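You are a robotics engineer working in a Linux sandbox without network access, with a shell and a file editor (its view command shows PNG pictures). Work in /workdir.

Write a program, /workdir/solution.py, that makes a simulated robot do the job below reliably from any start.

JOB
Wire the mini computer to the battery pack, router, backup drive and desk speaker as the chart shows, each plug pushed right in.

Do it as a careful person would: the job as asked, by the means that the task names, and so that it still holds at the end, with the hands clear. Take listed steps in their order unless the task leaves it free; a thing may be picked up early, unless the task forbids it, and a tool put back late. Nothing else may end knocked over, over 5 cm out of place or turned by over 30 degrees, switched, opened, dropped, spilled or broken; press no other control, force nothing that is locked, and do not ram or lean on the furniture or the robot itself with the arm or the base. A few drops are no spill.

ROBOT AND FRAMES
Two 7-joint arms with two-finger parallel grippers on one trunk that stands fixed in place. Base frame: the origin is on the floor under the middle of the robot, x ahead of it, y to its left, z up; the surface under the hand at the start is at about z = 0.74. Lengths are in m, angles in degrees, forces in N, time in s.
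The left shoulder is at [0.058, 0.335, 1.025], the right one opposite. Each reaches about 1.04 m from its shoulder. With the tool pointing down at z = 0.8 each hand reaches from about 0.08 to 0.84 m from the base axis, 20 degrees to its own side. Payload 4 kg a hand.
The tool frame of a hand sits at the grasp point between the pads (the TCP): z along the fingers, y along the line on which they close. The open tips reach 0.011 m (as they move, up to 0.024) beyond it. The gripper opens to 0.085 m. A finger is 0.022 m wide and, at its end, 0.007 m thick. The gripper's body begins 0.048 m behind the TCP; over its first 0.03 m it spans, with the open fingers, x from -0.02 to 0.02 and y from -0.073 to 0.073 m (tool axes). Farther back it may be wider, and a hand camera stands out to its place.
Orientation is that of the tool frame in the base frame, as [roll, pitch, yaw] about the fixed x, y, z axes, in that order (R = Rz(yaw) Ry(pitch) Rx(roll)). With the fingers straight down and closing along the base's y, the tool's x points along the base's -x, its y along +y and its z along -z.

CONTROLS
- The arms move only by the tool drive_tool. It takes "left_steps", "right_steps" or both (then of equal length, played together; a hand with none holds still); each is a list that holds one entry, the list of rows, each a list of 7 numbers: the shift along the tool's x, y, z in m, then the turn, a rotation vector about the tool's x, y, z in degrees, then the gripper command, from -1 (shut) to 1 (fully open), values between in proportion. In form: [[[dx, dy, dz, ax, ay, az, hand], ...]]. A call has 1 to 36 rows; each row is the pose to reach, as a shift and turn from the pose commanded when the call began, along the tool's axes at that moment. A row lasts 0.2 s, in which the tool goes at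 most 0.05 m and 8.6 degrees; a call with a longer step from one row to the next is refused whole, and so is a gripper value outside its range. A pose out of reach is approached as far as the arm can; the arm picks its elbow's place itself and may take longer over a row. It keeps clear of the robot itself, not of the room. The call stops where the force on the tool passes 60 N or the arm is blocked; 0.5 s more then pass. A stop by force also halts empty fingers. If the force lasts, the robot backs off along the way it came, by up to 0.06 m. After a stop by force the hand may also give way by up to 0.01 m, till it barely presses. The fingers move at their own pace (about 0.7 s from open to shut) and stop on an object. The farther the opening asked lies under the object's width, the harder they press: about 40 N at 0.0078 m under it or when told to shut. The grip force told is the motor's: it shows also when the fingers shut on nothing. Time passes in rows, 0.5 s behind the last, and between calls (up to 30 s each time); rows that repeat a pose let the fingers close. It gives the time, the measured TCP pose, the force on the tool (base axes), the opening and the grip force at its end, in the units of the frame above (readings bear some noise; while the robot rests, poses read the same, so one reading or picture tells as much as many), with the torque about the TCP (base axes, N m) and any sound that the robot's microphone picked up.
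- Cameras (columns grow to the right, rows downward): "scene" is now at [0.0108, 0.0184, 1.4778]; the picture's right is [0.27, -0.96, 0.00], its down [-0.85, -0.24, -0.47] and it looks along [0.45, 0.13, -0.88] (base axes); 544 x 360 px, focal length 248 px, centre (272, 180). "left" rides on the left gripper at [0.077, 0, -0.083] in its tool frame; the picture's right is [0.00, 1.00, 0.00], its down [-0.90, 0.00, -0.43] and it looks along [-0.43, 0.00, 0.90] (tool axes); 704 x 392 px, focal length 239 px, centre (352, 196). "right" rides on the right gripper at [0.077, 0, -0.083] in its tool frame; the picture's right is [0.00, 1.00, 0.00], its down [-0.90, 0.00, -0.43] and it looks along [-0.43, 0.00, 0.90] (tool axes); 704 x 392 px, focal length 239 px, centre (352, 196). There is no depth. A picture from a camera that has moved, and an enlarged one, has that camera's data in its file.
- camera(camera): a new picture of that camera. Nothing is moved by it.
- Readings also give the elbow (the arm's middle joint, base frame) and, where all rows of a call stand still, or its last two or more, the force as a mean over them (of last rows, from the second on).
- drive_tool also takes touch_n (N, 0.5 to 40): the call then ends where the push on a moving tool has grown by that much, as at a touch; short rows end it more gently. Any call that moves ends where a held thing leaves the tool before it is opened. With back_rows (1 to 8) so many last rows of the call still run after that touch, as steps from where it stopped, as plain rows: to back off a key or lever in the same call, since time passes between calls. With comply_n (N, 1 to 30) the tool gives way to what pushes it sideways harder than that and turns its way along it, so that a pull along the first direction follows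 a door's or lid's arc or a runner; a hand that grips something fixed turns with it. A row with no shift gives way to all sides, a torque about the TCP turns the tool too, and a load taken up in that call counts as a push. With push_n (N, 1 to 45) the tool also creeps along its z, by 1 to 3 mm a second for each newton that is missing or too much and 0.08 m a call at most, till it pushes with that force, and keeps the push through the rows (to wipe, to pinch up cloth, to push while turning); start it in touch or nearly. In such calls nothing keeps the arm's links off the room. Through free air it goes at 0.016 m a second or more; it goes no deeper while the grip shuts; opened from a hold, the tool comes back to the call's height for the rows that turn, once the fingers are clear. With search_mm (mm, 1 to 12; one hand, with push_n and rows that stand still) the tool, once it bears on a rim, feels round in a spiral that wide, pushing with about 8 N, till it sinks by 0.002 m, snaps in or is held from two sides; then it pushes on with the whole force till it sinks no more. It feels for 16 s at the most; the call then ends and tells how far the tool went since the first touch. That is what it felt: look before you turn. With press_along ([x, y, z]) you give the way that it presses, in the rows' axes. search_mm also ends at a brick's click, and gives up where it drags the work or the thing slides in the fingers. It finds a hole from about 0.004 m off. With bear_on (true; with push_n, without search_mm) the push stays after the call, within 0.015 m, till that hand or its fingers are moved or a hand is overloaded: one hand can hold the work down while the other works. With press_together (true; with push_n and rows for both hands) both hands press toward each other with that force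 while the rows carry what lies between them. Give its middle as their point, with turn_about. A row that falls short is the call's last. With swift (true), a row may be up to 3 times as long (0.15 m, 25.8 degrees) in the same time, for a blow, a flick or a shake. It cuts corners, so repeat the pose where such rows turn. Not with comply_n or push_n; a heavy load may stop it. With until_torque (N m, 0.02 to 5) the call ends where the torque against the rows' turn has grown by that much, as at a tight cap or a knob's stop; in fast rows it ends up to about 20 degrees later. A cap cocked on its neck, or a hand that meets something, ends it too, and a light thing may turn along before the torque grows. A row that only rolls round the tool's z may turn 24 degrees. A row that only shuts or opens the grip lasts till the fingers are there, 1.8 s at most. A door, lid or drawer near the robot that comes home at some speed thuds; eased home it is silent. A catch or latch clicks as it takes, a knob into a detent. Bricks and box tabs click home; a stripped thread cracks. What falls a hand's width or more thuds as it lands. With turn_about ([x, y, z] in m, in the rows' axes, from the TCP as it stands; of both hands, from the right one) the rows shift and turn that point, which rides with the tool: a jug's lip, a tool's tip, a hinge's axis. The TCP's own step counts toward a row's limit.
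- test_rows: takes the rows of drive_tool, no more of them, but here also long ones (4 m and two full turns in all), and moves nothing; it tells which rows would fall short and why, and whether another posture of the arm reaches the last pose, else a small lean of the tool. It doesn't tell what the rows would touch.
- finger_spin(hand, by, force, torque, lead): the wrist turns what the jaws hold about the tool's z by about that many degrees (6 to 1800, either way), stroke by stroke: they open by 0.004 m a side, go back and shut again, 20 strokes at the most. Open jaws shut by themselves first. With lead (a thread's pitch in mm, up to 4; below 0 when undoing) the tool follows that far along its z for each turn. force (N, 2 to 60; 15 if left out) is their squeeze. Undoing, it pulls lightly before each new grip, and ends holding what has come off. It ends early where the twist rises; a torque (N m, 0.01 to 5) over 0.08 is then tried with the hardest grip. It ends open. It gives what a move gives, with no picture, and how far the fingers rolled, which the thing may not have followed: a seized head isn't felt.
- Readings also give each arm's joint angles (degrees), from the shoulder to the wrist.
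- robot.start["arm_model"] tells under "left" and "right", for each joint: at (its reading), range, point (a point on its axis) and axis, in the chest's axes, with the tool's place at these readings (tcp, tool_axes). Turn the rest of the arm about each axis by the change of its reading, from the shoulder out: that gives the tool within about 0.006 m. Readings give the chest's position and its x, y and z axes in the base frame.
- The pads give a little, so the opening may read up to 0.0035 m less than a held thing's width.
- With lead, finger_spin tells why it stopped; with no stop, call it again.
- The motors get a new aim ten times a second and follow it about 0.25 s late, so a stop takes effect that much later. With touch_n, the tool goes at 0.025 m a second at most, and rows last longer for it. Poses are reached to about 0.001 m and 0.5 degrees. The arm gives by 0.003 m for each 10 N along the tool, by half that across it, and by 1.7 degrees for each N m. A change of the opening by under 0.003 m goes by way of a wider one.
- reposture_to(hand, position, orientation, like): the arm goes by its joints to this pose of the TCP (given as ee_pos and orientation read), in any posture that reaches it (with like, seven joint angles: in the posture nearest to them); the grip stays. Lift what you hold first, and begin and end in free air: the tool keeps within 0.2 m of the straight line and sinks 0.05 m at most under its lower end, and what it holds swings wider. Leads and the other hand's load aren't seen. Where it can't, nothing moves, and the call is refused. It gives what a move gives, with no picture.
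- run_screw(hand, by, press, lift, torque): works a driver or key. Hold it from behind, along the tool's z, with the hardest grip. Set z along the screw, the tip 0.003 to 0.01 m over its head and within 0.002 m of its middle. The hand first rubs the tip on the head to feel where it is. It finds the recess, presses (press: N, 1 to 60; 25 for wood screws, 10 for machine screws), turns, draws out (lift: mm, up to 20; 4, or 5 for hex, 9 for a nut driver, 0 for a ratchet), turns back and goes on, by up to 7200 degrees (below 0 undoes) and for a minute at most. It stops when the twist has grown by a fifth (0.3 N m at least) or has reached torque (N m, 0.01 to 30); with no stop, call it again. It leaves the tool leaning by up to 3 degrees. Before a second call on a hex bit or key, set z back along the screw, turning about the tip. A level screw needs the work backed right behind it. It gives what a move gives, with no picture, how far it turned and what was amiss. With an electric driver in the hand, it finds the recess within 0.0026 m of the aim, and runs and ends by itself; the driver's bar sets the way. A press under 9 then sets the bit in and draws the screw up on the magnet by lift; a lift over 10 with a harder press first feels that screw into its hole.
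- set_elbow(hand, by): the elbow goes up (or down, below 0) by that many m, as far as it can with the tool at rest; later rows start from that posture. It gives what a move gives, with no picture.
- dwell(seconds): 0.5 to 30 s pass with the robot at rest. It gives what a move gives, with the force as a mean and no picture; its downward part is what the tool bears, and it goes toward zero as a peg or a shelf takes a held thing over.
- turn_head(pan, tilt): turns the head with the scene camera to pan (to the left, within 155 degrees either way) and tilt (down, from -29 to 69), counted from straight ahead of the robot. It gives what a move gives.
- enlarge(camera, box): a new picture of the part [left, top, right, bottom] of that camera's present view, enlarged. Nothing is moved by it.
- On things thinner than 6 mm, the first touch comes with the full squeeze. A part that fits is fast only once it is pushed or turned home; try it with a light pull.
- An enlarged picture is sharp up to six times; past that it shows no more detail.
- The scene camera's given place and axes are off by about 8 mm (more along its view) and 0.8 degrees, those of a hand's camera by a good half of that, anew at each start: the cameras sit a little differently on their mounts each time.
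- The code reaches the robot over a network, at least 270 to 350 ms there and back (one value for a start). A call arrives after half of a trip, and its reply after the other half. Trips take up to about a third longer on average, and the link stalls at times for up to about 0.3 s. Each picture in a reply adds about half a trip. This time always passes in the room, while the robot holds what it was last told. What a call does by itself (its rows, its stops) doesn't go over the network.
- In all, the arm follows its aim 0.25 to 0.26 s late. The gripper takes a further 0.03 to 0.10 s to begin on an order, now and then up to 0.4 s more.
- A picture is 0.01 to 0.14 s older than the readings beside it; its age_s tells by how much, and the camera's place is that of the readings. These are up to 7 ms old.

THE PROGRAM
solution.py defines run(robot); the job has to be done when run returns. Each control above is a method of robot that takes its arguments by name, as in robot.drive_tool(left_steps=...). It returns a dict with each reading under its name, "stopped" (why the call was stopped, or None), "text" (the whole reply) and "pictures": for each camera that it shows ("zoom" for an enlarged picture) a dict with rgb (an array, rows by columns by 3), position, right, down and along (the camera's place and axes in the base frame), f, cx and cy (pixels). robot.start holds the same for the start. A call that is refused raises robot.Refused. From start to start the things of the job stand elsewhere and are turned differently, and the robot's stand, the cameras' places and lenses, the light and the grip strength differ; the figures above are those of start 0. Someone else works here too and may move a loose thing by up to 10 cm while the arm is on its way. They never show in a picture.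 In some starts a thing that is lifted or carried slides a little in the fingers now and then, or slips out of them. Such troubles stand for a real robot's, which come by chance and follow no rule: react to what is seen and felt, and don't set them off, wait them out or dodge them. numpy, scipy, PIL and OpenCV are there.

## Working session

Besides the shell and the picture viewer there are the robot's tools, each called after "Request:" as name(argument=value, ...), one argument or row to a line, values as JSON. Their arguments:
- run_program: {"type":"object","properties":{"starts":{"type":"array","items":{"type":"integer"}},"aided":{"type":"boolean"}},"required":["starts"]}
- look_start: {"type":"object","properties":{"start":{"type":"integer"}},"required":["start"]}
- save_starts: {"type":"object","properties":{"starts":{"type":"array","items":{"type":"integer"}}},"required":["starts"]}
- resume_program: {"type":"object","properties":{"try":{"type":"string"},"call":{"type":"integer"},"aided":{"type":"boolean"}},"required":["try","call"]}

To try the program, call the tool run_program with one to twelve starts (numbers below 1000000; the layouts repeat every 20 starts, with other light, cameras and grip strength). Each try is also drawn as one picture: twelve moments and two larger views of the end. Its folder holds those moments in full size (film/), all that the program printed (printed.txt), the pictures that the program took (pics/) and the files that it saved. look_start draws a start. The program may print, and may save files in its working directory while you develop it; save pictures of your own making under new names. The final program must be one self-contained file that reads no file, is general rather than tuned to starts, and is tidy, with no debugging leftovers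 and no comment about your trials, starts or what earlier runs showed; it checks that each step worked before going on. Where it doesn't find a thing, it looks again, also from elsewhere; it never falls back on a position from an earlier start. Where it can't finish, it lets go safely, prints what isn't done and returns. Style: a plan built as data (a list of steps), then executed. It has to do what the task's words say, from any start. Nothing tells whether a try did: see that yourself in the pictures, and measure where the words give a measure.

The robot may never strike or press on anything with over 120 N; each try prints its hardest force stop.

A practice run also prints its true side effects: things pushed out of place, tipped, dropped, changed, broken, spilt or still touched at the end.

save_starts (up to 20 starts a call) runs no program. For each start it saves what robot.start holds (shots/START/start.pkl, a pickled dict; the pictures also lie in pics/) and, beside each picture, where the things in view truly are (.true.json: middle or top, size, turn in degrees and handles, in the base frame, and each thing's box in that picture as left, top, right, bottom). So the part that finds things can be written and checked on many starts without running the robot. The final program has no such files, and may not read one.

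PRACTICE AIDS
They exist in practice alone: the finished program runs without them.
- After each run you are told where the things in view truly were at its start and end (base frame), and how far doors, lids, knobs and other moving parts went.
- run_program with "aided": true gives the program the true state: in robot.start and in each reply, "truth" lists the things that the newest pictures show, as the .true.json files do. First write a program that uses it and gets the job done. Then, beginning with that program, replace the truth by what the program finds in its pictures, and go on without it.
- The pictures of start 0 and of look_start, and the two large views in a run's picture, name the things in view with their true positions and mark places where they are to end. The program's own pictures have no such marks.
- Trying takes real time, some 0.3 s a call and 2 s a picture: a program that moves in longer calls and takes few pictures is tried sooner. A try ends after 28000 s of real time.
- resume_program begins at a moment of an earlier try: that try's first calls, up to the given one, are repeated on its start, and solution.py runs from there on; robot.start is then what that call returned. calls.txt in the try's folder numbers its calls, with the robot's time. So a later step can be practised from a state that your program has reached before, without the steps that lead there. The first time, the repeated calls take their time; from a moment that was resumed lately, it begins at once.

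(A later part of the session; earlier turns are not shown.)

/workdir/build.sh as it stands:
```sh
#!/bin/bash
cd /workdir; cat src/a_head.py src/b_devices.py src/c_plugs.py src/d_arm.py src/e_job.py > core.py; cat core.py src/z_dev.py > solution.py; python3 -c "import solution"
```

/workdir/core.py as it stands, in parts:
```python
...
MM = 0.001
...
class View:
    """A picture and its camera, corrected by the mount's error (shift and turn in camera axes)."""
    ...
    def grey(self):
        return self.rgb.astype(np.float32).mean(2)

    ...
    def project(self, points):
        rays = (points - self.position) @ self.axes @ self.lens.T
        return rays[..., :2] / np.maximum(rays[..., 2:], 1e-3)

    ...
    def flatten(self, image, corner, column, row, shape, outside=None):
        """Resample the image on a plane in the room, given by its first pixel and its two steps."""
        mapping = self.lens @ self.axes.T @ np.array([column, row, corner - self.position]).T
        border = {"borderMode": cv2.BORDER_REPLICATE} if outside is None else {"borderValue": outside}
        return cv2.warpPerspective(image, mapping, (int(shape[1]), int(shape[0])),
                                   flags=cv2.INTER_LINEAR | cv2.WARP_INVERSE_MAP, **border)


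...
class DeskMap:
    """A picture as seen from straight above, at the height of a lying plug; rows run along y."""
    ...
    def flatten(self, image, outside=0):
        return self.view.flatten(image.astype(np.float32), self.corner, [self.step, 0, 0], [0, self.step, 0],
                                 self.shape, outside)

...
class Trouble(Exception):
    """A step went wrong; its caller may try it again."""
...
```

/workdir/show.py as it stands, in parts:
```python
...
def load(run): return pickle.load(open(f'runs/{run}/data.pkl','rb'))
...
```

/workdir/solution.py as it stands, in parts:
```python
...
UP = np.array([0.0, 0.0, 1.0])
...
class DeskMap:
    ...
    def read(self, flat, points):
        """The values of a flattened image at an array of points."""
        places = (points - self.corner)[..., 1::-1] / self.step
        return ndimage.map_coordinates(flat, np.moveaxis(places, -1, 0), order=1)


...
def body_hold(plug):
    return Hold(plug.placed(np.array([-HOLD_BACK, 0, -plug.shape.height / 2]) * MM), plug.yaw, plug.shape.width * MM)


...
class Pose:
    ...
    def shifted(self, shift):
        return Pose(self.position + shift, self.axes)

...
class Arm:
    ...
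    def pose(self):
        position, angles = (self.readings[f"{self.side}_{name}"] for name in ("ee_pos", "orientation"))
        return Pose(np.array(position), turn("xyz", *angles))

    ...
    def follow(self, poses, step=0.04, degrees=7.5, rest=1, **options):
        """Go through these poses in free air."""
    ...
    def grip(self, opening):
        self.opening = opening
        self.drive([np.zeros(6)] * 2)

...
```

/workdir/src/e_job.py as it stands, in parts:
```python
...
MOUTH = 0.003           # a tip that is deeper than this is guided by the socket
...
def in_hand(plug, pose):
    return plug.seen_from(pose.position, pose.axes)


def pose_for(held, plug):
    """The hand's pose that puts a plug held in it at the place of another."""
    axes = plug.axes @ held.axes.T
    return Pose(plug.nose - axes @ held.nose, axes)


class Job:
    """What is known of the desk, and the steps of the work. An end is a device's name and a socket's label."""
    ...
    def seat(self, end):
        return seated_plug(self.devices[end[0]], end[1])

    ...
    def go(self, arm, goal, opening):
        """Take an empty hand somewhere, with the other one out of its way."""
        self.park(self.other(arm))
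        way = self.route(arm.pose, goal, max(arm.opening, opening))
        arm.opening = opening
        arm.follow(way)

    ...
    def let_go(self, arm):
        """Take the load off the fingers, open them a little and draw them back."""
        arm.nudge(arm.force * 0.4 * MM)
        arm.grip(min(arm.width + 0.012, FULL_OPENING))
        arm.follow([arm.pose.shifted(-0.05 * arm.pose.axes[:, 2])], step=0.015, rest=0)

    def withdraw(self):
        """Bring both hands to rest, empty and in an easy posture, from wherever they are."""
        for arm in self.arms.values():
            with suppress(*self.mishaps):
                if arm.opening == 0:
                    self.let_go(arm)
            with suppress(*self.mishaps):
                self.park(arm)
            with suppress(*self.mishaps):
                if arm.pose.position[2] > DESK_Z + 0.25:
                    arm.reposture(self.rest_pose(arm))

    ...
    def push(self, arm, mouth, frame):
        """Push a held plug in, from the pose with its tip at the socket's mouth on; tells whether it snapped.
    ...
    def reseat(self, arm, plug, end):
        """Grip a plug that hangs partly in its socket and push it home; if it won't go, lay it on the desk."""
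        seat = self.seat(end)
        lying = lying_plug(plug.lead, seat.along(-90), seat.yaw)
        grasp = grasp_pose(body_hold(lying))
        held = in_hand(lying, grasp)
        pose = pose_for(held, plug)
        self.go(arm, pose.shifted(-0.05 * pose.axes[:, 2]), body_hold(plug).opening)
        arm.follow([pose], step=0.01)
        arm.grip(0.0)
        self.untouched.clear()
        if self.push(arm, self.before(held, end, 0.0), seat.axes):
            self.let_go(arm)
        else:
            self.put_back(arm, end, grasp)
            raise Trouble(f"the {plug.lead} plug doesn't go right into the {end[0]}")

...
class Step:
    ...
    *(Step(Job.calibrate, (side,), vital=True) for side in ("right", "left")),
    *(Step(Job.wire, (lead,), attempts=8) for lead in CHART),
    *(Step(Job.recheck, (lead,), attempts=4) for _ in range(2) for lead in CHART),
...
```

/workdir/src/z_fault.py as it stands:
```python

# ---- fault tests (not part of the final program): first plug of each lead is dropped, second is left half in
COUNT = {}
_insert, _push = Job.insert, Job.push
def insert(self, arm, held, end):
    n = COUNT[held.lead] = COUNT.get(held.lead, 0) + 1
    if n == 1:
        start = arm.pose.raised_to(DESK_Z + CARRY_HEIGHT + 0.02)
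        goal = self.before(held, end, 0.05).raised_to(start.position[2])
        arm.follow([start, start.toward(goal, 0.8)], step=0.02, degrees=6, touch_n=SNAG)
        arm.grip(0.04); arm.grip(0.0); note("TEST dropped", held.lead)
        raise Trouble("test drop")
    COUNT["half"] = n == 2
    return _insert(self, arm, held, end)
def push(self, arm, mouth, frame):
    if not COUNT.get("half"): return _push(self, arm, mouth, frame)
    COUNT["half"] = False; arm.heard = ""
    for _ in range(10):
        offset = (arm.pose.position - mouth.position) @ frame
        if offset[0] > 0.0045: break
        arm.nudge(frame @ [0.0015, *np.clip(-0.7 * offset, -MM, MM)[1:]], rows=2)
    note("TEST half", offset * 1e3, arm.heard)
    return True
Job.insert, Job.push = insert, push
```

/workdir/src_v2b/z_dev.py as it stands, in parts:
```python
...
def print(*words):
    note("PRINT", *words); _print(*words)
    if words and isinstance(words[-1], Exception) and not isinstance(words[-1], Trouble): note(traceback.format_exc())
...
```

```bash
cd /workdir && for s in 55 56 57; do echo == $s; grep -E -B3 -A1 "RESEAT" runs/019_start$s/log.txt | grep -E "seatfit|PUSH" | cut -c1-330; done
```

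```text
== 55
[79 165s p23] seatfit share 0.90 dx -3.9 dpitch 0.0 at [513.9 337.6 780. ] yaw -2.3 pitch 0.0 TRUE-est [-1.9  0.3  0. ] yaw 0.3 tilt 90
[79 165s p23] seatfit share 1.00 dx 3.3 dpitch 0.0 at [513.  337.6 780. ] yaw -2.3 pitch 0.0 TRUE-est [-1.1  0.4  0. ] yaw 0.3 tilt 90
[85 177s p23] PUSH True n=3 F=10 [ 4.1 -1.1  0.6] [ 4.3 -1.1  0.8]5 [ 5.7 -1.   0.6]10 [ 9.7 -1.   0.5]9
[178 347s p42] seatfit share 0.99 dx -10.4 dpitch 0.0 at [487.8 195.6 780. ] yaw 0.3 pitch 0.0 TRUE-est [ 1.2  0.4 -2. ] yaw 0.7 tilt 95
[178 347s p42] seatfit share 1.00 dx -2.5 dpitch 0.0 at [487.8 195.6 780. ] yaw 0.4 pitch 0.0 TRUE-est [ 1.3  0.4 -2. ] yaw 0.6 tilt 95
[186 363s p42] PUSH True n=5 F=13 [1.1 0.2 1.5] [2.1 0.4 1.9]5 [5.4 0.2 1.7]9 [ 6.6 -0.   2.1]13 [ 9.3 -0.3  2.4]13 [13.1 -0.7  2.2]12
[308 572s p64] seatfit share 1.00 dx -4.8 dpitch 0.0 at [509.6  37.  780. ] yaw -0.8 pitch 0.0 TRUE-est [-0.6  1.   0. ] yaw 0.8 tilt 90
[308 572s p64] seatfit share 1.00 dx 3.2 dpitch 0.0 at [509.6  37.  780. ] yaw -0.8 pitch 0.0 TRUE-est [-0.6  1.   0. ] yaw 0.8 tilt 90
[313 583s p64] PUSH False n=2 F=8 [ 2.5 -0.5  0.5] [ 2.6 -0.4  0.6]5 [ 2.7 -0.3  0.7]8
[445 809s p89] seatfit share 0.68 dx -6.9 dpitch 0.0 at [ 511.6 -262.7  780. ] yaw -2.0 pitch 0.0 TRUE-est [-1.2  0.7 -2. ] yaw 1.0 tilt 94
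[445 809s p89] seatfit share 1.00 dx -1.5 dpitch 0.0 at [ 509.  -262.6  780. ] yaw -1.8 pitch 0.0 TRUE-est [ 1.5  0.7 -2. ] yaw 0.8 tilt 94
[458 832s p89] PUSH False n=10 F=27 [ 5.8 -2.1  1.8] [ 6.  -1.7  1.2]5 [ 8.7 -1.   1.1]8 [ 9.  -1.   1.4]12 [10.  -0.7  1.1]15 [13.7 -0.7  0.8]15 [22.1 -0.   5.4]10 [22.3  0.1  5.5]14 [22.5 -0.   5.6]22 [23.2 -1.6  5.8]25 [24.2 -3.1  6. ]27
[466 844s p90] seatfit share 1.00 dx -6.0 dpitch 0.0 at [ 516.7 -267.   780. ] yaw -0.8 pitch 0.0 TRUE-est [ 0.7  1.1 -1. ] yaw -0.2 tilt 92
[466 844s p90] seatfit share 1.00 dx 2.0 dpitch 0.0 at [ 516.7 -267.   780. ] yaw -0.8 pitch 0.0 TRUE-est [ 0.7  1.1 -1. ] yaw -0.2 tilt 92
[476 862s p90] PUSH True n=7 F=25 [5.7 1.4 0.1] [6.3 1.6 0.4]7 [ 7.7  1.2 -0.4]11 [ 8.3  1.2 -0.7]15 [ 8.8  1.  -1.9]20 [10.2  0.9 -1.9]24 [14.3  0.3 -1.8]23 [16.5  0.2 -0.9]25
== 56
[82 172s p23] seatfit share 0.86 dx -2.1 dpitch 0.0 at [614.1 333.9 780. ] yaw 8.6 pitch 0.0 TRUE-est [-4.2 -0.3  0. ] yaw 0.4 tilt 90
[82 172s p23] seatfit share 0.99 dx 3.0 dpitch 0.0 at [611.3 333.4 780. ] yaw 8.6 pitch 0.0 TRUE-est [-1.3 -0.2  0. ] yaw 0.4 tilt 90
[89 186s p23] PUSH True n=4 F=12 [6.9 0.3 1.2] [7.2 0.3 1.3]6 [7.9 0.2 1.5]9 [9.1 0.3 0.8]12 [13.1  0.1  0.8]10
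[204 396s p44] seatfit share 0.56 dx -8.5 dpitch 0.0 at [611.5 186.1 780. ] yaw -2.4 pitch 0.0 TRUE-est [-1.5 -0.1 -3. ] yaw 1.4 tilt 96
[204 396s p44] seatfit share 1.00 dx -2.9 dpitch 0.0 at [609.1 186.3 780. ] yaw -1.9 pitch 0.0 TRUE-est [ 0.9 -0.2 -3. ] yaw 0.9 tilt 96
[213 414s p44] PUSH True n=6 F=14 [ 3.7 -1.1 -2. ] [ 4.7 -1.  -1.7]7 [ 6.7 -1.3 -1.7]7 [10.  -3.  -1.5]7 [12.2 -3.9 -1.6]11 [13.5 -4.1 -1.3]14 [16.4 -3.7 -1. ]13
[328 621s p65] seatfit share 1.00 dx -5.3 dpitch 0.0 at [ 597.2 -167.7  780. ] yaw -6.9 pitch 0.0 TRUE-est [0.7 0.8 0. ] yaw -0.1 tilt 90
[328 621s p65] seatfit share 1.00 dx 2.7 dpitch 0.0 at [ 597.2 -167.7  780. ] yaw -6.9 pitch 0.0 TRUE-est [0.7 0.8 0. ] yaw -0.1 tilt 90
[334 632s p65] PUSH True n=3 F=11 [ 7.2 -0.4  1.2] [ 7.4 -0.1  1.2]7 [8.3 0.2 1.2]11 [12.5  0.4  1.4]10
[428 795s p84] seatfit share 0.67 dx -7.4 dpitch 0.0 at [ 601.4 -312.4  780. ] yaw -0.2 pitch 0.0 TRUE-est [-0.9  0.4 -3. ] yaw 0.2 tilt 96
[428 795s p84] seatfit share 1.00 dx -2.5 dpitch 0.0 at [ 598.4 -312.4  780. ] yaw -0.0 pitch 0.0 TRUE-est [ 2.1  0.4 -3. ] yaw 0.0 tilt 96
[446 827s p85] seatfit share 1.00 dx -7.7 dpitch 0.0 at [ 606.6 -312.5  780. ] yaw -0.4 pitch 0.0 TRUE-est [ 1.8  0.6 -3. ] yaw 0.4 tilt 96
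[446 827s p85] seatfit share 1.00 dx 0.3 dpitch 0.0 at [ 606.6 -312.5  780. ] yaw -0.4 pitch 0.0 TRUE-est [ 1.9  0.6 -3. ] yaw 0.4 tilt 96
[461 854s p86] seatfit share 1.00 dx -8.6 dpitch 0.0 at [ 605.9 -312.5  780. ] yaw -1.0 pitch 0.0 TRUE-est [ 2.6  0.6 -3. ] yaw 1.0 tilt 97
[461 854s p86] seatfit share 1.00 dx -0.6 dpitch 0.0 at [ 605.9 -312.5  780. ] yaw -1.0 pitch 0.0 TRUE-est [ 2.6  0.6 -3. ] yaw 1.0 tilt 97
[473 876s p86] PUSH False n=9 F=25 [ 4.2  1.7 -1.5] [ 5.6  1.6 -1.4]5 [ 6.1  1.6 -1.9]9 [ 9.8  2.6 -1.1]9 [13.3  3.5 -1.2]9 [13.7  3.3 -1.5]14 [14.4  3.2 -2.8]17 [16.8  2.8 -3.4]19 [19.9  1.1 -3. ]22 [22.1  0.1 -2.8]25
== 57
[81 168s p23] seatfit share 0.84 dx -3.1 dpitch 0.0 at [555.  237.2 780. ] yaw 1.5 pitch 0.0 TRUE-est [-3.  -0.1  0. ] yaw -0.5 tilt 90
[81 168s p23] seatfit share 1.00 dx 3.3 dpitch 0.0 at [553.5 237.2 780. ] yaw 1.7 pitch 0.0 TRUE-est [-1.5 -0.1  0. ] yaw -0.7 tilt 90
[87 180s p23] PUSH True n=3 F=10 [ 4.7 -0.2  0.2] [ 4.9 -0.2  0.3]6 [ 6.1 -0.4  0.6]10 [ 9.7 -0.2  0.5]9
[182 356s p42] seatfit share 1.00 dx -10.8 dpitch 0.0 at [550.4 106.8 780. ] yaw 2.6 pitch 0.0 TRUE-est [ 0.6  0.1 -2. ] yaw 0.4 tilt 95
[182 356s p42] seatfit share 1.00 dx -2.9 dpitch 0.0 at [550.4 106.8 780. ] yaw 2.6 pitch 0.0 TRUE-est [ 0.6  0.1 -2. ] yaw 0.4 tilt 95
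[194 378s p42] PUSH True n=9 F=18 [ 2.8  1.1 -0.2] [ 3.2  0.9 -0.1]3 [ 5.9  0.2 -0.2]6 [ 7.   0.4 -0. ]9 [11.  -0.8  0.3]9 [13.3 -1.3  0.2]8 [18.2 -0.9  0.3]6 [18.4 -1.1  0.4]11 [20.8 -1.3  0.5]16 [22.4 -1.2  1. ]18
[309 587s p64] seatfit share 1.00 dx -5.4 dpitch 0.0 at [548.2 -67.3 780. ] yaw -3.3 pitch 0.0 TRUE-est [-1.2  0.2  0. ] yaw 0.3 tilt 90
[309 587s p64] seatfit share 1.00 dx 2.6 dpitch 0.0 at [548.2 -67.3 780. ] yaw -3.3 pitch 0.0 TRUE-est [-1.2  0.2  0. ] yaw 0.3 tilt 90
[313 596s p64] PUSH False n=1 F=7 [ 1.4 -0.6  1.5] [ 1.5 -0.5  1.5]7
[443 822s p89] seatfit share 1.00 dx -6.9 dpitch 0.0 at [ 544.5 -401.4  780. ] yaw 8.6 pitch 0.0 TRUE-est [ 0.   0.2 -1. ] yaw 0.4 tilt 93
[443 822s p89] seatfit share 1.00 dx 1.1 dpitch 0.0 at [ 544.5 -401.4  780. ] yaw 8.6 pitch 0.0 TRUE-est [ 0.   0.2 -1. ] yaw 0.4 tilt 93
[451 838s p89] PUSH True n=5 F=16 [ 5.4  0.3 -1.3] [ 5.7  0.2 -1.2]6 [ 6.8  0.2 -1.2]7 [ 8.1  0.2 -0.8]12 [10.   0.1 -1.3]16 [13.3  0.2 -0.7]12
```

```bash
cd /workdir && python3 - <<'E'
p='src/e_job.py'; s=open(p).read()
old=s[s.index("        held = in_hand(lying, grasp)\n"):s.index("            self.let_go(arm)\n        else:")]
new='''        pose = pose_for(in_hand(lying, grasp), plug).shifted(-0.006 * UP)   # a deep grip, as the plug may droop
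        self.go(arm, pose.shifted(-0.05 * pose.axes[:, 2]), body_hold(plug).opening)
        arm.follow([pose], step=0.01)
        arm.grip(0.0)
        self.untouched.clear()
        if self.push(arm, pose.shifted(-2 * MOUTH * seat.axes[:, 0]), seat.axes):
'''
s=s.replace(old,new)
old='''    *(Step(Job.wire, (lead,), attempts=8)'''
s=s.replace(old,'''    Step(Job.withdraw),
    Step(Job.survey),   # once more, now with calibrated cameras
'''+old)
open(p,'w').write(s)
p='src/z_fault.py'; s=open(p).read()
s=s.replace("if n == 1:","if False:").replace('COUNT["half"] = n == 2','COUNT["half"] = n == 1 or n == 2 and held.lead == "audio"')
open(p,'w').write(s)
E
./build.sh; cat src/z_fault.py >> solution.py; python3 -c "import solution"
```

```text
(no output)
```

Request:
run_program(
  starts=[58,59,56],
  aided=true,
)

```text
start 58: the program ran to its end; ended at 757 s after 394 calls; force stops 0; side effects: none; picture: runs/020_start58/film.png
truly, at the start (base frame, m): power lead middle [0.333, 0.268, 0.742]; power plug middle [0.456, 0.226, 0.746], turned -127.0 degrees; power plug middle [0.409, 0.162, 0.746], turned -127.0 degrees; network lead middle [0.385, 0.062, 0.743]; network plug middle [0.511, 0.099, 0.746], turned -91.0 degrees; network plug middle [0.51, 0.019, 0.746], turned -91.0 degrees; data lead middle [0.356, -0.14, 0.742]; data plug middle [0.464, -0.068, 0.745], turned -74.0 degrees; data plug middle [0.486, -0.145, 0.745], turned -74.0 degrees; audio lead middle [0.282, -0.318, 0.742]; audio plug middle [0.401, -0.261, 0.745], turned -82.0 degrees; audio plug middle [0.412, -0.34, 0.745], turned -82.0 degrees; router middle [0.635, 0.136, 0.805], turned -85.0 degrees; backup drive middle [0.642, -0.249, 0.81], turned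 -99.0 degrees; wiring chart middle [0.781, -0.07, 1.033], turned -90.0 degrees; battery pack middle [0.631, 0.279, 0.797], turned -86.0 degrees
truly, at the end (base frame, m): power lead middle [0.44, 0.129, 0.76]; power plug middle [0.557, 0.249, 0.78], turned -86.0 degrees; power plug middle [0.545, 0.015, 0.78], turned -86.0 degrees; network lead middle [0.44, 0.049, 0.758]; network plug middle [0.572, 0.102, 0.779], turned -85.0 degrees; network plug middle [0.55, -0.025, 0.78], turned -86.0 degrees; data lead middle [0.442, -0.153, 0.759]; data plug middle [0.551, -0.065, 0.78], turned -85.0 degrees; data plug middle [0.569, -0.237, 0.78], turned -99.0 degrees; audio lead middle [0.461, -0.257, 0.76]; audio plug middle [0.556, -0.106, 0.78], turned -85.0 degrees; audio plug middle [0.572, -0.393, 0.78], turned -87.0 degrees; desk calendar middle [0.587, -0.645, 0.85], turned -90.0 degrees; note pack middle [0.442, -0.6, 0.785], turned -90.0 degrees; basket divider middle [0.527, -0.645, 0.788], turned 0.0 degrees; tab pack middle [0.442, -0.7, 0.785], turned -90.0 degrees
Done: all four leads are plugged in at both ends.

start 59: the program ran to its end; ended at 984 s after 507 calls; force stops 0; side effects: none; picture: runs/020_start59/film.png
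truly, at the start (base frame, m): power lead middle [0.294, 0.239, 0.742]; power plug middle [0.427, 0.306, 0.746], turned -71.0 degrees; power plug middle [0.401, 0.214, 0.746], turned -79.0 degrees; network lead middle [0.328, 0.115, 0.743]; network plug middle [0.443, 0.163, 0.746], turned -83.0 degrees; network plug middle [0.462, 0.095, 0.746], turned -90.0 degrees; data lead middle [0.339, -0.028, 0.742]; data plug middle [0.469, -0.026, 0.745], turned -107.0 degrees; data plug middle [0.446, -0.102, 0.745], turned -107.0 degrees; audio lead middle [0.219, -0.169, 0.742]; audio plug middle [0.352, -0.163, 0.745], turned -105.0 degrees; audio plug middle [0.331, -0.24, 0.746], turned -105.0 degrees; router middle [0.597, 0.235, 0.805], turned -90.0 degrees; backup drive middle [0.58, -0.165, 0.81], turned -93.0 degrees; battery pack middle [0.575, 0.364, 0.797], turned -90.0 degrees; wiring chart middle [0.731, 0.03, 1.033], turned -90.0 degrees
truly, at the end (base frame, m): power lead middle [0.39, 0.229, 0.758]; power plug middle [0.501, 0.338, 0.779], turned -90.0 degrees; power plug middle [0.507, 0.118, 0.779], turned -93.0 degrees; network lead middle [0.393, 0.142, 0.757]; network plug middle [0.525, 0.209, 0.779], turned -90.0 degrees; network plug middle [0.507, 0.077, 0.78], turned -91.0 degrees; data lead middle [0.388, -0.059, 0.758]; data plug middle [0.503, 0.037, 0.78], turned -89.0 degrees; data plug middle [0.504, -0.161, 0.779], turned -94.0 degrees; audio lead middle [0.407, -0.145, 0.761]; audio plug middle [0.505, -0.003, 0.78], turned -92.0 degrees; audio plug middle [0.52, -0.283, 0.78], turned -90.0 degrees; desk calendar middle [0.537, -0.545, 0.85], turned -90.0 degrees; basket divider middle [0.477, -0.545, 0.788], turned 0.0 degrees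; note pack middle [0.392, -0.5, 0.785], turned -90.0 degrees; tab pack middle [0.392, -0.6, 0.785], turned -90.0 degrees
wire audio - the right arm fell short of its aim
wire audio - the right arm fell short of its aim
Done: all four leads are plugged in at both ends.

start 56: the program ran to its end; ended at 942 s after 497 calls; force stops 0; side effects: none; picture: runs/020_start56/film.png
truly, at the start (base frame, m): power lead middle [0.333, 0.266, 0.742]; power plug middle [0.46, 0.294, 0.746], turned -95.0 degrees; power plug middle [0.453, 0.216, 0.746], turned -95.0 degrees; network lead middle [0.427, 0.137, 0.743]; network plug middle [0.553, 0.174, 0.746], turned -91.0 degrees; network plug middle [0.551, 0.094, 0.746], turned -91.0 degrees; data lead middle [0.41, -0.129, 0.742]; data plug middle [0.496, -0.032, 0.745], turned -60.0 degrees; data plug middle [0.537, -0.101, 0.745], turned -60.0 degrees; audio lead middle [0.367, -0.268, 0.742]; audio plug middle [0.467, -0.182, 0.745], turned -67.0 degrees; audio plug middle [0.499, -0.255, 0.745], turned -67.0 degrees; router middle [0.695, 0.209, 0.805], turned -93.0 degrees; battery pack middle [0.686, 0.371, 0.797], turned -81.0 degrees; wiring chart middle [0.831, 0.03, 1.033], turned -90.0 degrees; mini computer middle [0.69, 0.017, 0.779], turned -94.0 degrees
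truly, at the end (base frame, m): power lead middle [0.505, 0.213, 0.761]; power plug middle [0.616, 0.334, 0.78], turned -81.0 degrees; power plug middle [0.62, 0.102, 0.78], turned -94.0 degrees; network lead middle [0.501, 0.14, 0.758]; network plug middle [0.625, 0.182, 0.779], turned -93.0 degrees; network plug middle [0.621, 0.062, 0.78], turned -94.0 degrees; data lead middle [0.493, -0.064, 0.759]; data plug middle [0.616, 0.022, 0.78], turned -93.0 degrees; data plug middle [0.603, -0.167, 0.78], turned -98.0 degrees; audio lead middle [0.52, -0.169, 0.764]; audio plug middle [0.616, -0.018, 0.78], turned -93.0 degrees; audio plug middle [0.625, -0.317, 0.78], turned -89.0 degrees; note pack middle [0.492, -0.5, 0.785], turned -90.0 degrees; desk calendar middle [0.637, -0.545, 0.85], turned -90.0 degrees; tab pack middle [0.492, -0.6, 0.785], turned -90.0 degrees; felt wiper middle [0.402, -0.55, 0.765], turned -90.0 degrees
wire audio - the right arm fell short of its aim
wire audio - the right arm fell short of its aim
Done: all four leads are plugged in at both ends.
```

```bash
cd /workdir; python3 brief.py 020 | grep -v -E "TEST half|RESEAT" | cut -c1-200; for s in 59 56; do echo == $s; grep -E -B6 "fell short" runs/020_start$s/log.txt | cut -c1-420; done
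```

```text
== 020_start56 942s 497 calls cal ['20 0.0511', '19 0.0756'] loc>=0.77 inhand sh>=0.72 dx<=1.9 dp<=2.4 seat sh>=0.96 dx -1.0..1.3 ey 0.1 slides 3
   true last8: along -2.8..1.0 side<=1.0 yaw<=3 tilt<=2 Done: 
   c171 p36 PUSH True n=6 F=17 [ 4.7 -0.3  2.2] [ 5.3 -0.7  2.5]5 [ 7.9 -0.6  2.4]7 [ 9.8 -1.2  2.4]10 [12.2 -2.5  2.8]11 [14.7 -3.7  3. ]14 [18.2 -3.5  3.5]17
   c350 p66 PUSH False n=9 F=26 [ 8.6  0.7 -1.5] [ 9.5  0.5 -1.5]7 [12.3  0.5 -1.2]8 [14.8 -0.9 -1. ]8 [18.9 -0.7 -1.2]7 [23.3 -0.6 -1.2]7 [26.2 -1.1 -1.1]8 [26.6 -2.  -1.2]14 [26.8 
   c351 p66 PRINT wire audio - the right arm fell short of its aim
   c402 p73 PUSH False n=6 F=26 [6.3 0.2 0. ] [7.9 0.2 0.4]5 [9.6 0.4 0.1]9 [13.1 -1.   0.4]9 [14.6 -0.6  0.2]13 [15.  -0.7  0.1]19 [15.3 -0.7  0. ]26
   c403 p73 PRINT wire audio - the right arm fell short of its aim
== 020_start58 757s 394 calls cal ['20 0.0556', '20 0.0987'] loc>=0.75 inhand sh>=0.74 dx<=0.6 dp<=1.4 seat sh>=0.98 dx -1.1..1.2 ey -0.4 slides 1
   true last8: along -1.9..1.0 side<=1.1 yaw<=3 tilt<=2 Done: 
   c151 p34 PUSH True n=8 F=18 [ 6.7  0.1 -0.3] [ 7.3  0.1 -0.1]5 [9.8 0.1 0.1]7 [10.7  0.   0.1]10 [13.9 -1.1  0.3]9 [16.6 -1.9  0.3]10 [19.4 -2.4  0.4]12 [20.8 -2.5  0.5]16 [23.1 -
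   c370 p71 PUSH True n=6 F=17 [ 5.9 -0.1  0.2] [ 6.9 -0.1  0.3]6 [ 9.6 -0.2  0.6]7 [10.1  0.   0.7]12 [11.3 -0.2  1. ]16 [14.9 -0.5  0.7]16 [17.8 -0.3  0.8]17
== 020_start59 984s 507 calls cal ['20 0.0694', '18 0.0449'] loc>=0.75 inhand sh>=0.74 dx<=1.3 dp<=2.3 seat sh>=0.96 dx -1.9..0.8 ey 0.4 slides 4
   true last8: along -2.6..1.4 side<=1.0 yaw<=3 tilt<=3 Done: 
   c151 p35 PUSH True n=6 F=17 [ 5.3 -0.2 -0. ] [ 6.3 -0.5  0.1]5 [ 8.5 -0.1  0.4]7 [ 9.6 -0.3  0.4]11 [11.  -0.4  0.5]15 [13.7 -0.4  1. ]16 [16.3 -0.1  0.9]17
   c275 p59 can't take
   c330 p64 PUSH False n=8 F=28 [ 4.1 -0.2  0. ] [ 4.4 -0.1  0.2]5 [ 7.1 -0.2  0.5]8 [ 7.7 -0.1  0.6]13 [ 9.1 -0.2  0.6]17 [15.9  0.2  0.3]9 [16.6  1.5  0.2]15 [17.   1.4  0. ]22 [17
   c331 p64 PRINT wire audio - the right arm fell short of its aim
   c383 p71 PUSH False n=7 F=27 [7.4 0.6 0.4] [7.8 0.3 0.5]6 [11.3  1.8  0.3]6 [13.6  1.6  0.9]8 [15.2  1.1  0.8]13 [15.8  1.3  0.9]18 [16.5  1.2  1.2]22 [18.2  1.3  1.4]27
   c384 p71 PRINT wire audio - the right arm fell short of its aim
   c398 p75 can't take
   c398 p75 can't take
   c398 p75 can't take
   c398 p75 can't take
   c398 p75 can't take
   c398 p75 can't take
   c398 p75 can't take
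   c398 p75 can't take
   c398 p75 can't take
   c398 p75 can't take
   c398 p75 can't take
   c398 p75 can't take
   c398 p75 can't take
== 59
[314 613s p63] TEST half [ 5.3 -0.2  0. ] 
[319 619s p64] located desk speaker 0.925 (530.8 -286.4 1.1)
[319 619s p64] seatfit share 0.70 dx -7.6 dpitch 0.0 at [ 508.7 -286.5  780. ] yaw 0.6 pitch 0.0 TRUE-est [-1.2  0.5 -2. ] yaw 0.4 tilt 95
[319 619s p64] seatfit share 1.00 dx -2.0 dpitch 0.0 at [ 506.4 -286.5  780. ] yaw 0.6 pitch 0.0 TRUE-est [ 1.1  0.4 -2. ] yaw 0.4 tilt 95
[319 619s p64] RESEAT
[330 640s p64] PUSH False n=8 F=28 [ 4.1 -0.2  0. ] [ 4.4 -0.1  0.2]5 [ 7.1 -0.2  0.5]8 [ 7.7 -0.1  0.6]13 [ 9.1 -0.2  0.6]17 [15.9  0.2  0.3]9 [16.6  1.5  0.2]15 [17.   1.4  0. ]22 [17.7  1.7  0.5]28
[331 642s p64] PRINT wire audio - the right arm fell short of its aim
--
[368 711s p70] TEST half [ 4.8 -0.2 -0. ] 
[373 717s p71] located desk speaker 0.923 (534.6 -285.5 0.3)
[373 717s p71] seatfit share 0.66 dx -7.0 dpitch 0.0 at [ 513.1 -285.8  780. ] yaw 1.1 pitch 0.0 TRUE-est [-1.6 -0.2 -2. ] yaw -0.1 tilt 95
[373 717s p71] seatfit share 1.00 dx -2.1 dpitch 0.0 at [ 510.  -285.9  780. ] yaw 1.2 pitch 0.0 TRUE-est [ 1.4 -0.2 -2. ] yaw -0.2 tilt 95
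[373 717s p71] RESEAT
[383 736s p71] PUSH False n=7 F=27 [7.4 0.6 0.4] [7.8 0.3 0.5]6 [11.3  1.8  0.3]6 [13.6  1.6  0.9]8 [15.2  1.1  0.8]13 [15.8  1.3  0.9]18 [16.5  1.2  1.2]22 [18.2  1.3  1.4]27
[384 738s p71] PRINT wire audio - the right arm fell short of its aim
== 56
[333 635s p65] TEST half [ 4.9 -0.3 -0.2] 
[338 641s p66] located desk speaker 0.93 (623.8 -312.5 -1.2)
[338 641s p66] seatfit share 0.59 dx -6.6 dpitch 0.0 at [ 602.7 -312.4  780. ] yaw -0.4 pitch 0.0 TRUE-est [-2.2  0.4 -4. ] yaw 0.4 tilt 98
[338 641s p66] seatfit share 1.00 dx -3.5 dpitch 0.0 at [ 597.8 -312.4  780. ] yaw -0.2 pitch 0.0 TRUE-est [ 2.7  0.4 -4. ] yaw 0.2 tilt 98
[338 641s p66] RESEAT
[350 663s p66] PUSH False n=9 F=26 [ 8.6  0.7 -1.5] [ 9.5  0.5 -1.5]7 [12.3  0.5 -1.2]8 [14.8 -0.9 -1. ]8 [18.9 -0.7 -1.2]7 [23.3 -0.6 -1.2]7 [26.2 -1.1 -1.1]8 [26.6 -2.  -1.2]14 [26.8 -2.  -1.3]18 [27.2 -2.1 -1.4]26
[351 665s p66] PRINT wire audio - the right arm fell short of its aim
--
[388 731s p72] TEST half [ 4.7 -0.1 -0. ] 
[393 738s p73] located desk speaker 0.931 (633.8 -314.4 -0.3)
[393 738s p73] seatfit share 0.69 dx -7.0 dpitch 0.0 at [ 612.3 -314.5  780. ] yaw -0.0 pitch 0.0 TRUE-est [-0.8  0.5 -2. ] yaw 0.0 tilt 95
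[393 738s p73] seatfit share 1.00 dx -1.7 dpitch 0.0 at [ 609.7 -314.4  780. ] yaw -0.1 pitch 0.0 TRUE-est [ 1.8  0.4 -2. ] yaw 0.1 tilt 95
[393 738s p73] RESEAT
[402 755s p73] PUSH False n=6 F=26 [6.3 0.2 0. ] [7.9 0.2 0.4]5 [9.6 0.4 0.1]9 [13.1 -1.   0.4]9 [14.6 -0.6  0.2]13 [15.  -0.7  0.1]19 [15.3 -0.7  0. ]26
[403 757s p73] PRINT wire audio - the right arm fell short of its aim
```

```bash
cd /workdir && python3 - <<'E'
p='src/e_job.py'; s=open(p).read()
s=s.replace('''"""Grip a plug that hangs partly in its socket and push it home; if it won't go, lay it on the desk."""''','''"""Push home a plug that is partly in; one that hangs loosely or won't go is laid on the desk."""''')
s=s.replace('''        if self.push(arm, pose.shifted(-2 * MOUTH * seat.axes[:, 0]), seat.axes):
''','''        guided = np.linalg.norm(plug.nose - seat.nose) < 0.008
        if guided and self.push(arm, pose.shifted(-2 * MOUTH * seat.axes[:, 0]), seat.axes):
''')
s=s.replace('''raise Trouble(f"the {plug.lead} plug doesn't go right into the {end[0]}")''','''raise Trouble(f"the {plug.lead} plug was only partly in the {end[0]}")''')
open(p,'w').write(s)
E
./build.sh; ls shots | head -30; ls shots/0 shots/0/pics
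```

```text
0
1
10
11
12
13
14
15
16
17
18
19
2
3
4
5
6
7
8
9
shots/0:
pics
start.pkl

shots/0/pics:
000_left.json
000_left.png
000_left.true.json
000_right.json
000_right.png
000_right.true.json
000_scene.json
000_scene.png
000_scene.true.json
```

Request:
save_starts(
  starts=[100,101,102,103,104,105,106,107,108,109,110,111,112,113,114,115,116,117,118,119],
)

```text
shots/100: start.pkl, pics/000_scene.true.json, pics/000_right.true.json, pics/000_left.true.json
shots/101: start.pkl, pics/000_scene.true.json, pics/000_right.true.json, pics/000_left.true.json
shots/102: start.pkl, pics/000_scene.true.json, pics/000_right.true.json, pics/000_left.true.json
shots/103: start.pkl, pics/000_scene.true.json, pics/000_right.true.json, pics/000_left.true.json
shots/104: start.pkl, pics/000_scene.true.json, pics/000_right.true.json, pics/000_left.true.json
shots/105: start.pkl, pics/000_scene.true.json, pics/000_right.true.json, pics/000_left.true.json
shots/106: start.pkl, pics/000_scene.true.json, pics/000_right.true.json, pics/000_left.true.json
shots/107: start.pkl, pics/000_scene.true.json, pics/000_right.true.json, pics/000_left.true.json
shots/108: start.pkl, pics/000_scene.true.json, pics/000_right.true.json, pics/000_left.true.json
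shots/109: start.pkl, pics/000_scene.true.json, pics/000_right.true.json, pics/000_left.true.json
shots/110: start.pkl, pics/000_scene.true.json, pics/000_right.true.json, pics/000_left.true.json
shots/111: start.pkl, pics/000_scene.true.json, pics/000_right.true.json, pics/000_left.true.json
shots/112: start.pkl, pics/000_scene.true.json, pics/000_right.true.json, pics/000_left.true.json
shots/113: start.pkl, pics/000_scene.true.json, pics/000_right.true.json, pics/000_left.true.json
shots/114: start.pkl, pics/000_scene.true.json, pics/000_right.true.json, pics/000_left.true.json
shots/115: start.pkl, pics/000_scene.true.json, pics/000_right.true.json, pics/000_left.true.json
shots/116: start.pkl, pics/000_scene.true.json, pics/000_right.true.json, pics/000_left.true.json
shots/117: start.pkl, pics/000_scene.true.json, pics/000_right.true.json, pics/000_left.true.json
shots/118: start.pkl, pics/000_scene.true.json, pics/000_right.true.json, pics/000_left.true.json
shots/119: start.pkl, pics/000_scene.true.json, pics/000_right.true.json, pics/000_left.true.json
```

Request:
save_starts(
  starts=[120,121,122,123,124,125,126,127,128,129,130,131,132,133,134,135,136,137,138,139],
)

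```text
shots/120: start.pkl, pics/000_scene.true.json, pics/000_right.true.json, pics/000_left.true.json
shots/121: start.pkl, pics/000_scene.true.json, pics/000_right.true.json, pics/000_left.true.json
shots/122: start.pkl, pics/000_scene.true.json, pics/000_right.true.json, pics/000_left.true.json
shots/123: start.pkl, pics/000_scene.true.json, pics/000_right.true.json, pics/000_left.true.json
shots/124: start.pkl, pics/000_scene.true.json, pics/000_right.true.json, pics/000_left.true.json
shots/125: start.pkl, pics/000_scene.true.json, pics/000_right.true.json, pics/000_left.true.json
shots/126: start.pkl, pics/000_scene.true.json, pics/000_right.true.json, pics/000_left.true.json
shots/127: start.pkl, pics/000_scene.true.json, pics/000_right.true.json, pics/000_left.true.json
shots/128: start.pkl, pics/000_scene.true.json, pics/000_right.true.json, pics/000_left.true.json
shots/129: start.pkl, pics/000_scene.true.json, pics/000_right.true.json, pics/000_left.true.json
shots/130: start.pkl, pics/000_scene.true.json, pics/000_right.true.json, pics/000_left.true.json
shots/131: start.pkl, pics/000_scene.true.json, pics/000_right.true.json, pics/000_left.true.json
shots/132: start.pkl, pics/000_scene.true.json, pics/000_right.true.json, pics/000_left.true.json
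shots/133: start.pkl, pics/000_scene.true.json, pics/000_right.true.json, pics/000_left.true.json
shots/134: start.pkl, pics/000_scene.true.json, pics/000_right.true.json, pics/000_left.true.json
shots/135: start.pkl, pics/000_scene.true.json, pics/000_right.true.json, pics/000_left.true.json
shots/136: start.pkl, pics/000_scene.true.json, pics/000_right.true.json, pics/000_left.true.json
shots/137: start.pkl, pics/000_scene.true.json, pics/000_right.true.json, pics/000_left.true.json
shots/138: start.pkl, pics/000_scene.true.json, pics/000_right.true.json, pics/000_left.true.json
shots/139: start.pkl, pics/000_scene.true.json, pics/000_right.true.json, pics/000_left.true.json
```

Request:
save_starts(
  starts=[140,141,142,143,144,145,146,147,148,149,150,151,152,153,154,155,156,157,158,159],
)

```text
shots/140: start.pkl, pics/000_scene.true.json, pics/000_right.true.json, pics/000_left.true.json
shots/141: start.pkl, pics/000_scene.true.json, pics/000_right.true.json, pics/000_left.true.json
shots/142: start.pkl, pics/000_scene.true.json, pics/000_right.true.json, pics/000_left.true.json
shots/143: start.pkl, pics/000_scene.true.json, pics/000_right.true.json, pics/000_left.true.json
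shots/144: start.pkl, pics/000_scene.true.json, pics/000_right.true.json, pics/000_left.true.json
shots/145: start.pkl, pics/000_scene.true.json, pics/000_right.true.json, pics/000_left.true.json
shots/146: start.pkl, pics/000_scene.true.json, pics/000_right.true.json, pics/000_left.true.json
shots/147: start.pkl, pics/000_scene.true.json, pics/000_right.true.json, pics/000_left.true.json
shots/148: start.pkl, pics/000_scene.true.json, pics/000_right.true.json, pics/000_left.true.json
shots/149: start.pkl, pics/000_scene.true.json, pics/000_right.true.json, pics/000_left.true.json
shots/150: start.pkl, pics/000_scene.true.json, pics/000_right.true.json, pics/000_left.true.json
shots/151: start.pkl, pics/000_scene.true.json, pics/000_right.true.json, pics/000_left.true.json
shots/152: start.pkl, pics/000_scene.true.json, pics/000_right.true.json, pics/000_left.true.json
shots/153: start.pkl, pics/000_scene.true.json, pics/000_right.true.json, pics/000_left.true.json
shots/154: start.pkl, pics/000_scene.true.json, pics/000_right.true.json, pics/000_left.true.json
shots/155: start.pkl, pics/000_scene.true.json, pics/000_right.true.json, pics/000_left.true.json
shots/156: start.pkl, pics/000_scene.true.json, pics/000_right.true.json, pics/000_left.true.json
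shots/157: start.pkl, pics/000_scene.true.json, pics/000_right.true.json, pics/000_left.true.json
shots/158: start.pkl, pics/000_scene.true.json, pics/000_right.true.json, pics/000_left.true.json
shots/159: start.pkl, pics/000_scene.true.json, pics/000_right.true.json, pics/000_left.true.json
```

Request:
save_starts(
  starts=[160,161,162,163,164,165,166,167,168,169,170,171,172,173,174,175,176,177,178,179],
)

```text
shots/160: start.pkl, pics/000_scene.true.json, pics/000_right.true.json, pics/000_left.true.json
shots/161: start.pkl, pics/000_scene.true.json, pics/000_right.true.json, pics/000_left.true.json
shots/162: start.pkl, pics/000_scene.true.json, pics/000_right.true.json, pics/000_left.true.json
shots/163: start.pkl, pics/000_scene.true.json, pics/000_right.true.json, pics/000_left.true.json
shots/164: start.pkl, pics/000_scene.true.json, pics/000_right.true.json, pics/000_left.true.json
shots/165: start.pkl, pics/000_scene.true.json, pics/000_right.true.json, pics/000_left.true.json
shots/166: start.pkl, pics/000_scene.true.json, pics/000_right.true.json, pics/000_left.true.json
shots/167: start.pkl, pics/000_scene.true.json, pics/000_right.true.json, pics/000_left.true.json
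shots/168: start.pkl, pics/000_scene.true.json, pics/000_right.true.json, pics/000_left.true.json
shots/169: start.pkl, pics/000_scene.true.json, pics/000_right.true.json, pics/000_left.true.json
shots/170: start.pkl, pics/000_scene.true.json, pics/000_right.true.json, pics/000_left.true.json
shots/171: start.pkl, pics/000_scene.true.json, pics/000_right.true.json, pics/000_left.true.json
shots/172: start.pkl, pics/000_scene.true.json, pics/000_right.true.json, pics/000_left.true.json
shots/173: start.pkl, pics/000_scene.true.json, pics/000_right.true.json, pics/000_left.true.json
shots/174: start.pkl, pics/000_scene.true.json, pics/000_right.true.json, pics/000_left.true.json
shots/175: start.pkl, pics/000_scene.true.json, pics/000_right.true.json, pics/000_left.true.json
shots/176: start.pkl, pics/000_scene.true.json, pics/000_right.true.json, pics/000_left.true.json
shots/177: start.pkl, pics/000_scene.true.json, pics/000_right.true.json, pics/000_left.true.json
shots/178: start.pkl, pics/000_scene.true.json, pics/000_right.true.json, pics/000_left.true.json
shots/179: start.pkl, pics/000_scene.true.json, pics/000_right.true.json, pics/000_left.true.json
```

Request:
save_starts(
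  starts=[180,181,182,183,184,185,186,187,188,189,190,191,192,193,194,195,196,197,198,199],
)

```text
shots/180: start.pkl, pics/000_scene.true.json, pics/000_right.true.json, pics/000_left.true.json
shots/181: start.pkl, pics/000_scene.true.json, pics/000_right.true.json, pics/000_left.true.json
shots/182: start.pkl, pics/000_scene.true.json, pics/000_right.true.json, pics/000_left.true.json
shots/183: start.pkl, pics/000_scene.true.json, pics/000_right.true.json, pics/000_left.true.json
shots/184: start.pkl, pics/000_scene.true.json, pics/000_right.true.json, pics/000_left.true.json
shots/185: start.pkl, pics/000_scene.true.json, pics/000_right.true.json, pics/000_left.true.json
shots/186: start.pkl, pics/000_scene.true.json, pics/000_right.true.json, pics/000_left.true.json
shots/187: start.pkl, pics/000_scene.true.json, pics/000_right.true.json, pics/000_left.true.json
shots/188: start.pkl, pics/000_scene.true.json, pics/000_right.true.json, pics/000_left.true.json
shots/189: start.pkl, pics/000_scene.true.json, pics/000_right.true.json, pics/000_left.true.json
shots/190: start.pkl, pics/000_scene.true.json, pics/000_right.true.json, pics/000_left.true.json
shots/191: start.pkl, pics/000_scene.true.json, pics/000_right.true.json, pics/000_left.true.json
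shots/192: start.pkl, pics/000_scene.true.json, pics/000_right.true.json, pics/000_left.true.json
shots/193: start.pkl, pics/000_scene.true.json, pics/000_right.true.json, pics/000_left.true.json
shots/194: start.pkl, pics/000_scene.true.json, pics/000_right.true.json, pics/000_left.true.json
shots/195: start.pkl, pics/000_scene.true.json, pics/000_right.true.json, pics/000_left.true.json
shots/196: start.pkl, pics/000_scene.true.json, pics/000_right.true.json, pics/000_left.true.json
shots/197: start.pkl, pics/000_scene.true.json, pics/000_right.true.json, pics/000_left.true.json
shots/198: start.pkl, pics/000_scene.true.json, pics/000_right.true.json, pics/000_left.true.json
shots/199: start.pkl, pics/000_scene.true.json, pics/000_right.true.json, pics/000_left.true.json
```

Request:
save_starts(
  starts=[200,201,202,203,204,205,206,207,208,209,210,211,212,213,214,215,216,217,218,219],
)

```text
shots/200: start.pkl, pics/000_scene.true.json, pics/000_right.true.json, pics/000_left.true.json
shots/201: start.pkl, pics/000_scene.true.json, pics/000_right.true.json, pics/000_left.true.json
shots/202: start.pkl, pics/000_scene.true.json, pics/000_right.true.json, pics/000_left.true.json
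shots/203: start.pkl, pics/000_scene.true.json, pics/000_right.true.json, pics/000_left.true.json
shots/204: start.pkl, pics/000_scene.true.json, pics/000_right.true.json, pics/000_left.true.json
shots/205: start.pkl, pics/000_scene.true.json, pics/000_right.true.json, pics/000_left.true.json
shots/206: start.pkl, pics/000_scene.true.json, pics/000_right.true.json, pics/000_left.true.json
shots/207: start.pkl, pics/000_scene.true.json, pics/000_right.true.json, pics/000_left.true.json
shots/208: start.pkl, pics/000_scene.true.json, pics/000_right.true.json, pics/000_left.true.json
shots/209: start.pkl, pics/000_scene.true.json, pics/000_right.true.json, pics/000_left.true.json
shots/210: start.pkl, pics/000_scene.true.json, pics/000_right.true.json, pics/000_left.true.json
shots/211: start.pkl, pics/000_scene.true.json, pics/000_right.true.json, pics/000_left.true.json
shots/212: start.pkl, pics/000_scene.true.json, pics/000_right.true.json, pics/000_left.true.json
shots/213: start.pkl, pics/000_scene.true.json, pics/000_right.true.json, pics/000_left.true.json
shots/214: start.pkl, pics/000_scene.true.json, pics/000_right.true.json, pics/000_left.true.json
shots/215: start.pkl, pics/000_scene.true.json, pics/000_right.true.json, pics/000_left.true.json
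shots/216: start.pkl, pics/000_scene.true.json, pics/000_right.true.json, pics/000_left.true.json
shots/217: start.pkl, pics/000_scene.true.json, pics/000_right.true.json, pics/000_left.true.json
shots/218: start.pkl, pics/000_scene.true.json, pics/000_right.true.json, pics/000_left.true.json
shots/219: start.pkl, pics/000_scene.true.json, pics/000_right.true.json, pics/000_left.true.json
```

Request:
save_starts(
  starts=[220,221,222,223,224,225,226,227,228,229,230,231,232,233,234,235,236,237,238,239],
)

```text
shots/220: start.pkl, pics/000_scene.true.json, pics/000_right.true.json, pics/000_left.true.json
shots/221: start.pkl, pics/000_scene.true.json, pics/000_right.true.json, pics/000_left.true.json
shots/222: start.pkl, pics/000_scene.true.json, pics/000_right.true.json, pics/000_left.true.json
shots/223: start.pkl, pics/000_scene.true.json, pics/000_right.true.json, pics/000_left.true.json
shots/224: start.pkl, pics/000_scene.true.json, pics/000_right.true.json, pics/000_left.true.json
shots/225: start.pkl, pics/000_scene.true.json, pics/000_right.true.json, pics/000_left.true.json
shots/226: start.pkl, pics/000_scene.true.json, pics/000_right.true.json, pics/000_left.true.json
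shots/227: start.pkl, pics/000_scene.true.json, pics/000_right.true.json, pics/000_left.true.json
shots/228: start.pkl, pics/000_scene.true.json, pics/000_right.true.json, pics/000_left.true.json
shots/229: start.pkl, pics/000_scene.true.json, pics/000_right.true.json, pics/000_left.true.json
shots/230: start.pkl, pics/000_scene.true.json, pics/000_right.true.json, pics/000_left.true.json
shots/231: start.pkl, pics/000_scene.true.json, pics/000_right.true.json, pics/000_left.true.json
shots/232: start.pkl, pics/000_scene.true.json, pics/000_right.true.json, pics/000_left.true.json
shots/233: start.pkl, pics/000_scene.true.json, pics/000_right.true.json, pics/000_left.true.json
shots/234: start.pkl, pics/000_scene.true.json, pics/000_right.true.json, pics/000_left.true.json
shots/235: start.pkl, pics/000_scene.true.json, pics/000_right.true.json, pics/000_left.true.json
shots/236: start.pkl, pics/000_scene.true.json, pics/000_right.true.json, pics/000_left.true.json
shots/237: start.pkl, pics/000_scene.true.json, pics/000_right.true.json, pics/000_left.true.json
shots/238: start.pkl, pics/000_scene.true.json, pics/000_right.true.json, pics/000_left.true.json
shots/239: start.pkl, pics/000_scene.true.json, pics/000_right.true.json, pics/000_left.true.json
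```

```bash
cd /workdir; cat > t26.py <<'E'
from core import *
import pickle,glob,json,os
np.set_printoptions(precision=2,suppress=True,linewidth=200)
rows=[]
for d in sorted(glob.glob('shots/*'),key=lambda s:int(s[6:])):
    st=int(d[6:]); S=pickle.load(open(d+'/start.pkl','rb'))
    for side in('left','right'):
        p=S['pictures'][side]; v=View(p,np.zeros(6))
        T=json.load(open(f'{d}/pics/000_{side}.true.json')); T=T if isinstance(T,list) else T.get('things',T)
        P=[t for t in T if t['name'].endswith(' plug')]
        if not P: continue
        c=np.mean([t['centre'] for t in P],0)
        m=DeskMap(v,c[:2]-[0.1,0.15],c[:2]+[0.02,0.15],3*MM); col=m.flatten(v.colours).reshape(-1,3); desk=np.median(col[col[:,2]>1],0)
        g=m.flatten(v.grey); px=v.project(c).astype(int); w=v.grey[max(px[1]-40,0):px[1]+40,max(px[0]-80,0):px[0]+80]
        noise=np.median(np.abs(w-cv2.medianBlur(w,3))+0)/w.mean()*100
        rg=(v.rgb[...,0].astype(float)-v.rgb[...,1])[max(px[1]-40,0):px[1]+40,max(px[0]-80,0):px[0]+80].astype(np.float32)
        cn=np.mean(np.abs(rg-cv2.GaussianBlur(rg,(0,0),1)))/w.mean()*100
        gx=np.hypot(cv2.Sobel(v.grey,-1,1,0),cv2.Sobel(v.grey,-1,0,1)); gb=cv2.GaussianBlur(v.grey,(0,0),1.5); g2=np.hypot(cv2.Sobel(gb,-1,1,0),cv2.Sobel(gb,-1,0,1))
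        sharp=np.percentile(gx,99.5)/np.percentile(g2,99.5)
        rows.append([st,side=='right',p['f'],*desk,cn,sharp,(v.rgb.max(2)>=254).mean()*100])
R=np.array(rows); np.save('/tmp/R.npy',R)
for j,n in enumerate(['f','r/g','b/g','bright','noise','sharp','sat'],2):
    o=R[np.argsort(R[:,j])]
    print(n,np.percentile(R[:,j],[5,50,95]),'low',[(int(r[0]),'LR'[int(r[1])],round(float(r[j]),2)) for r in o[:4]],'high',[(int(r[0]),'LR'[int(r[1])],round(float(r[j]),2)) for r in o[-4:]])
E
python3 t26.py
```

```text
f [239.1 239.1 239.1] low [(0, 'L', 239.1), (0, 'R', 239.1), (1, 'L', 239.1), (1, 'R', 239.1)] high [(238, 'L', 239.1), (238, 'R', 239.1), (239, 'L', 239.1), (239, 'R', 239.1)]
r/g [0.27 0.34 0.4 ] low [(202, 'L', 0.22), (9, 'R', 0.23), (223, 'L', 0.24), (152, 'L', 0.24)] high [(171, 'R', 0.42), (122, 'R', 0.44), (19, 'R', 0.47), (219, 'R', 0.49)]
b/g [-0.3  -0.23 -0.14] low [(233, 'R', -0.63), (200, 'R', -0.36), (212, 'R', -0.32), (171, 'R', -0.32)] high [(109, 'L', -0.11), (5, 'L', -0.1), (223, 'L', -0.09), (183, 'L', -0.08)]
bright [4.08 4.29 4.49] low [(198, 'R', 3.64), (230, 'R', 3.88), (130, 'R', 3.94), (230, 'L', 3.95)] high [(203, 'R', 4.59), (174, 'L', 4.62), (16, 'R', 4.73), (238, 'R', 4.97)]
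noise [0.77 0.97 1.19] low [(107, 'L', 0.6), (187, 'L', 0.63), (183, 'L', 0.65), (9, 'L', 0.67)] high [(155, 'L', 1.3), (113, 'R', 1.35), (133, 'R', 1.35), (198, 'R', 1.43)]
sharp [1.61 2.05 2.65] low [(118, 'L', 1.49), (222, 'R', 1.49), (225, 'L', 1.5), (235, 'R', 1.51)] high [(228, 'L', 2.91), (109, 'R', 2.93), (239, 'R', 2.99), (100, 'R', 2.99)]
sat [0.   0.   0.03] low [(17, 'R', 0.0), (18, 'R', 0.0), (19, 'L', 0.0), (100, 'L', 0.0)] high [(122, 'R', 1.16), (203, 'R', 2.4), (16, 'R', 5.24), (238, 'R', 17.38)]
```

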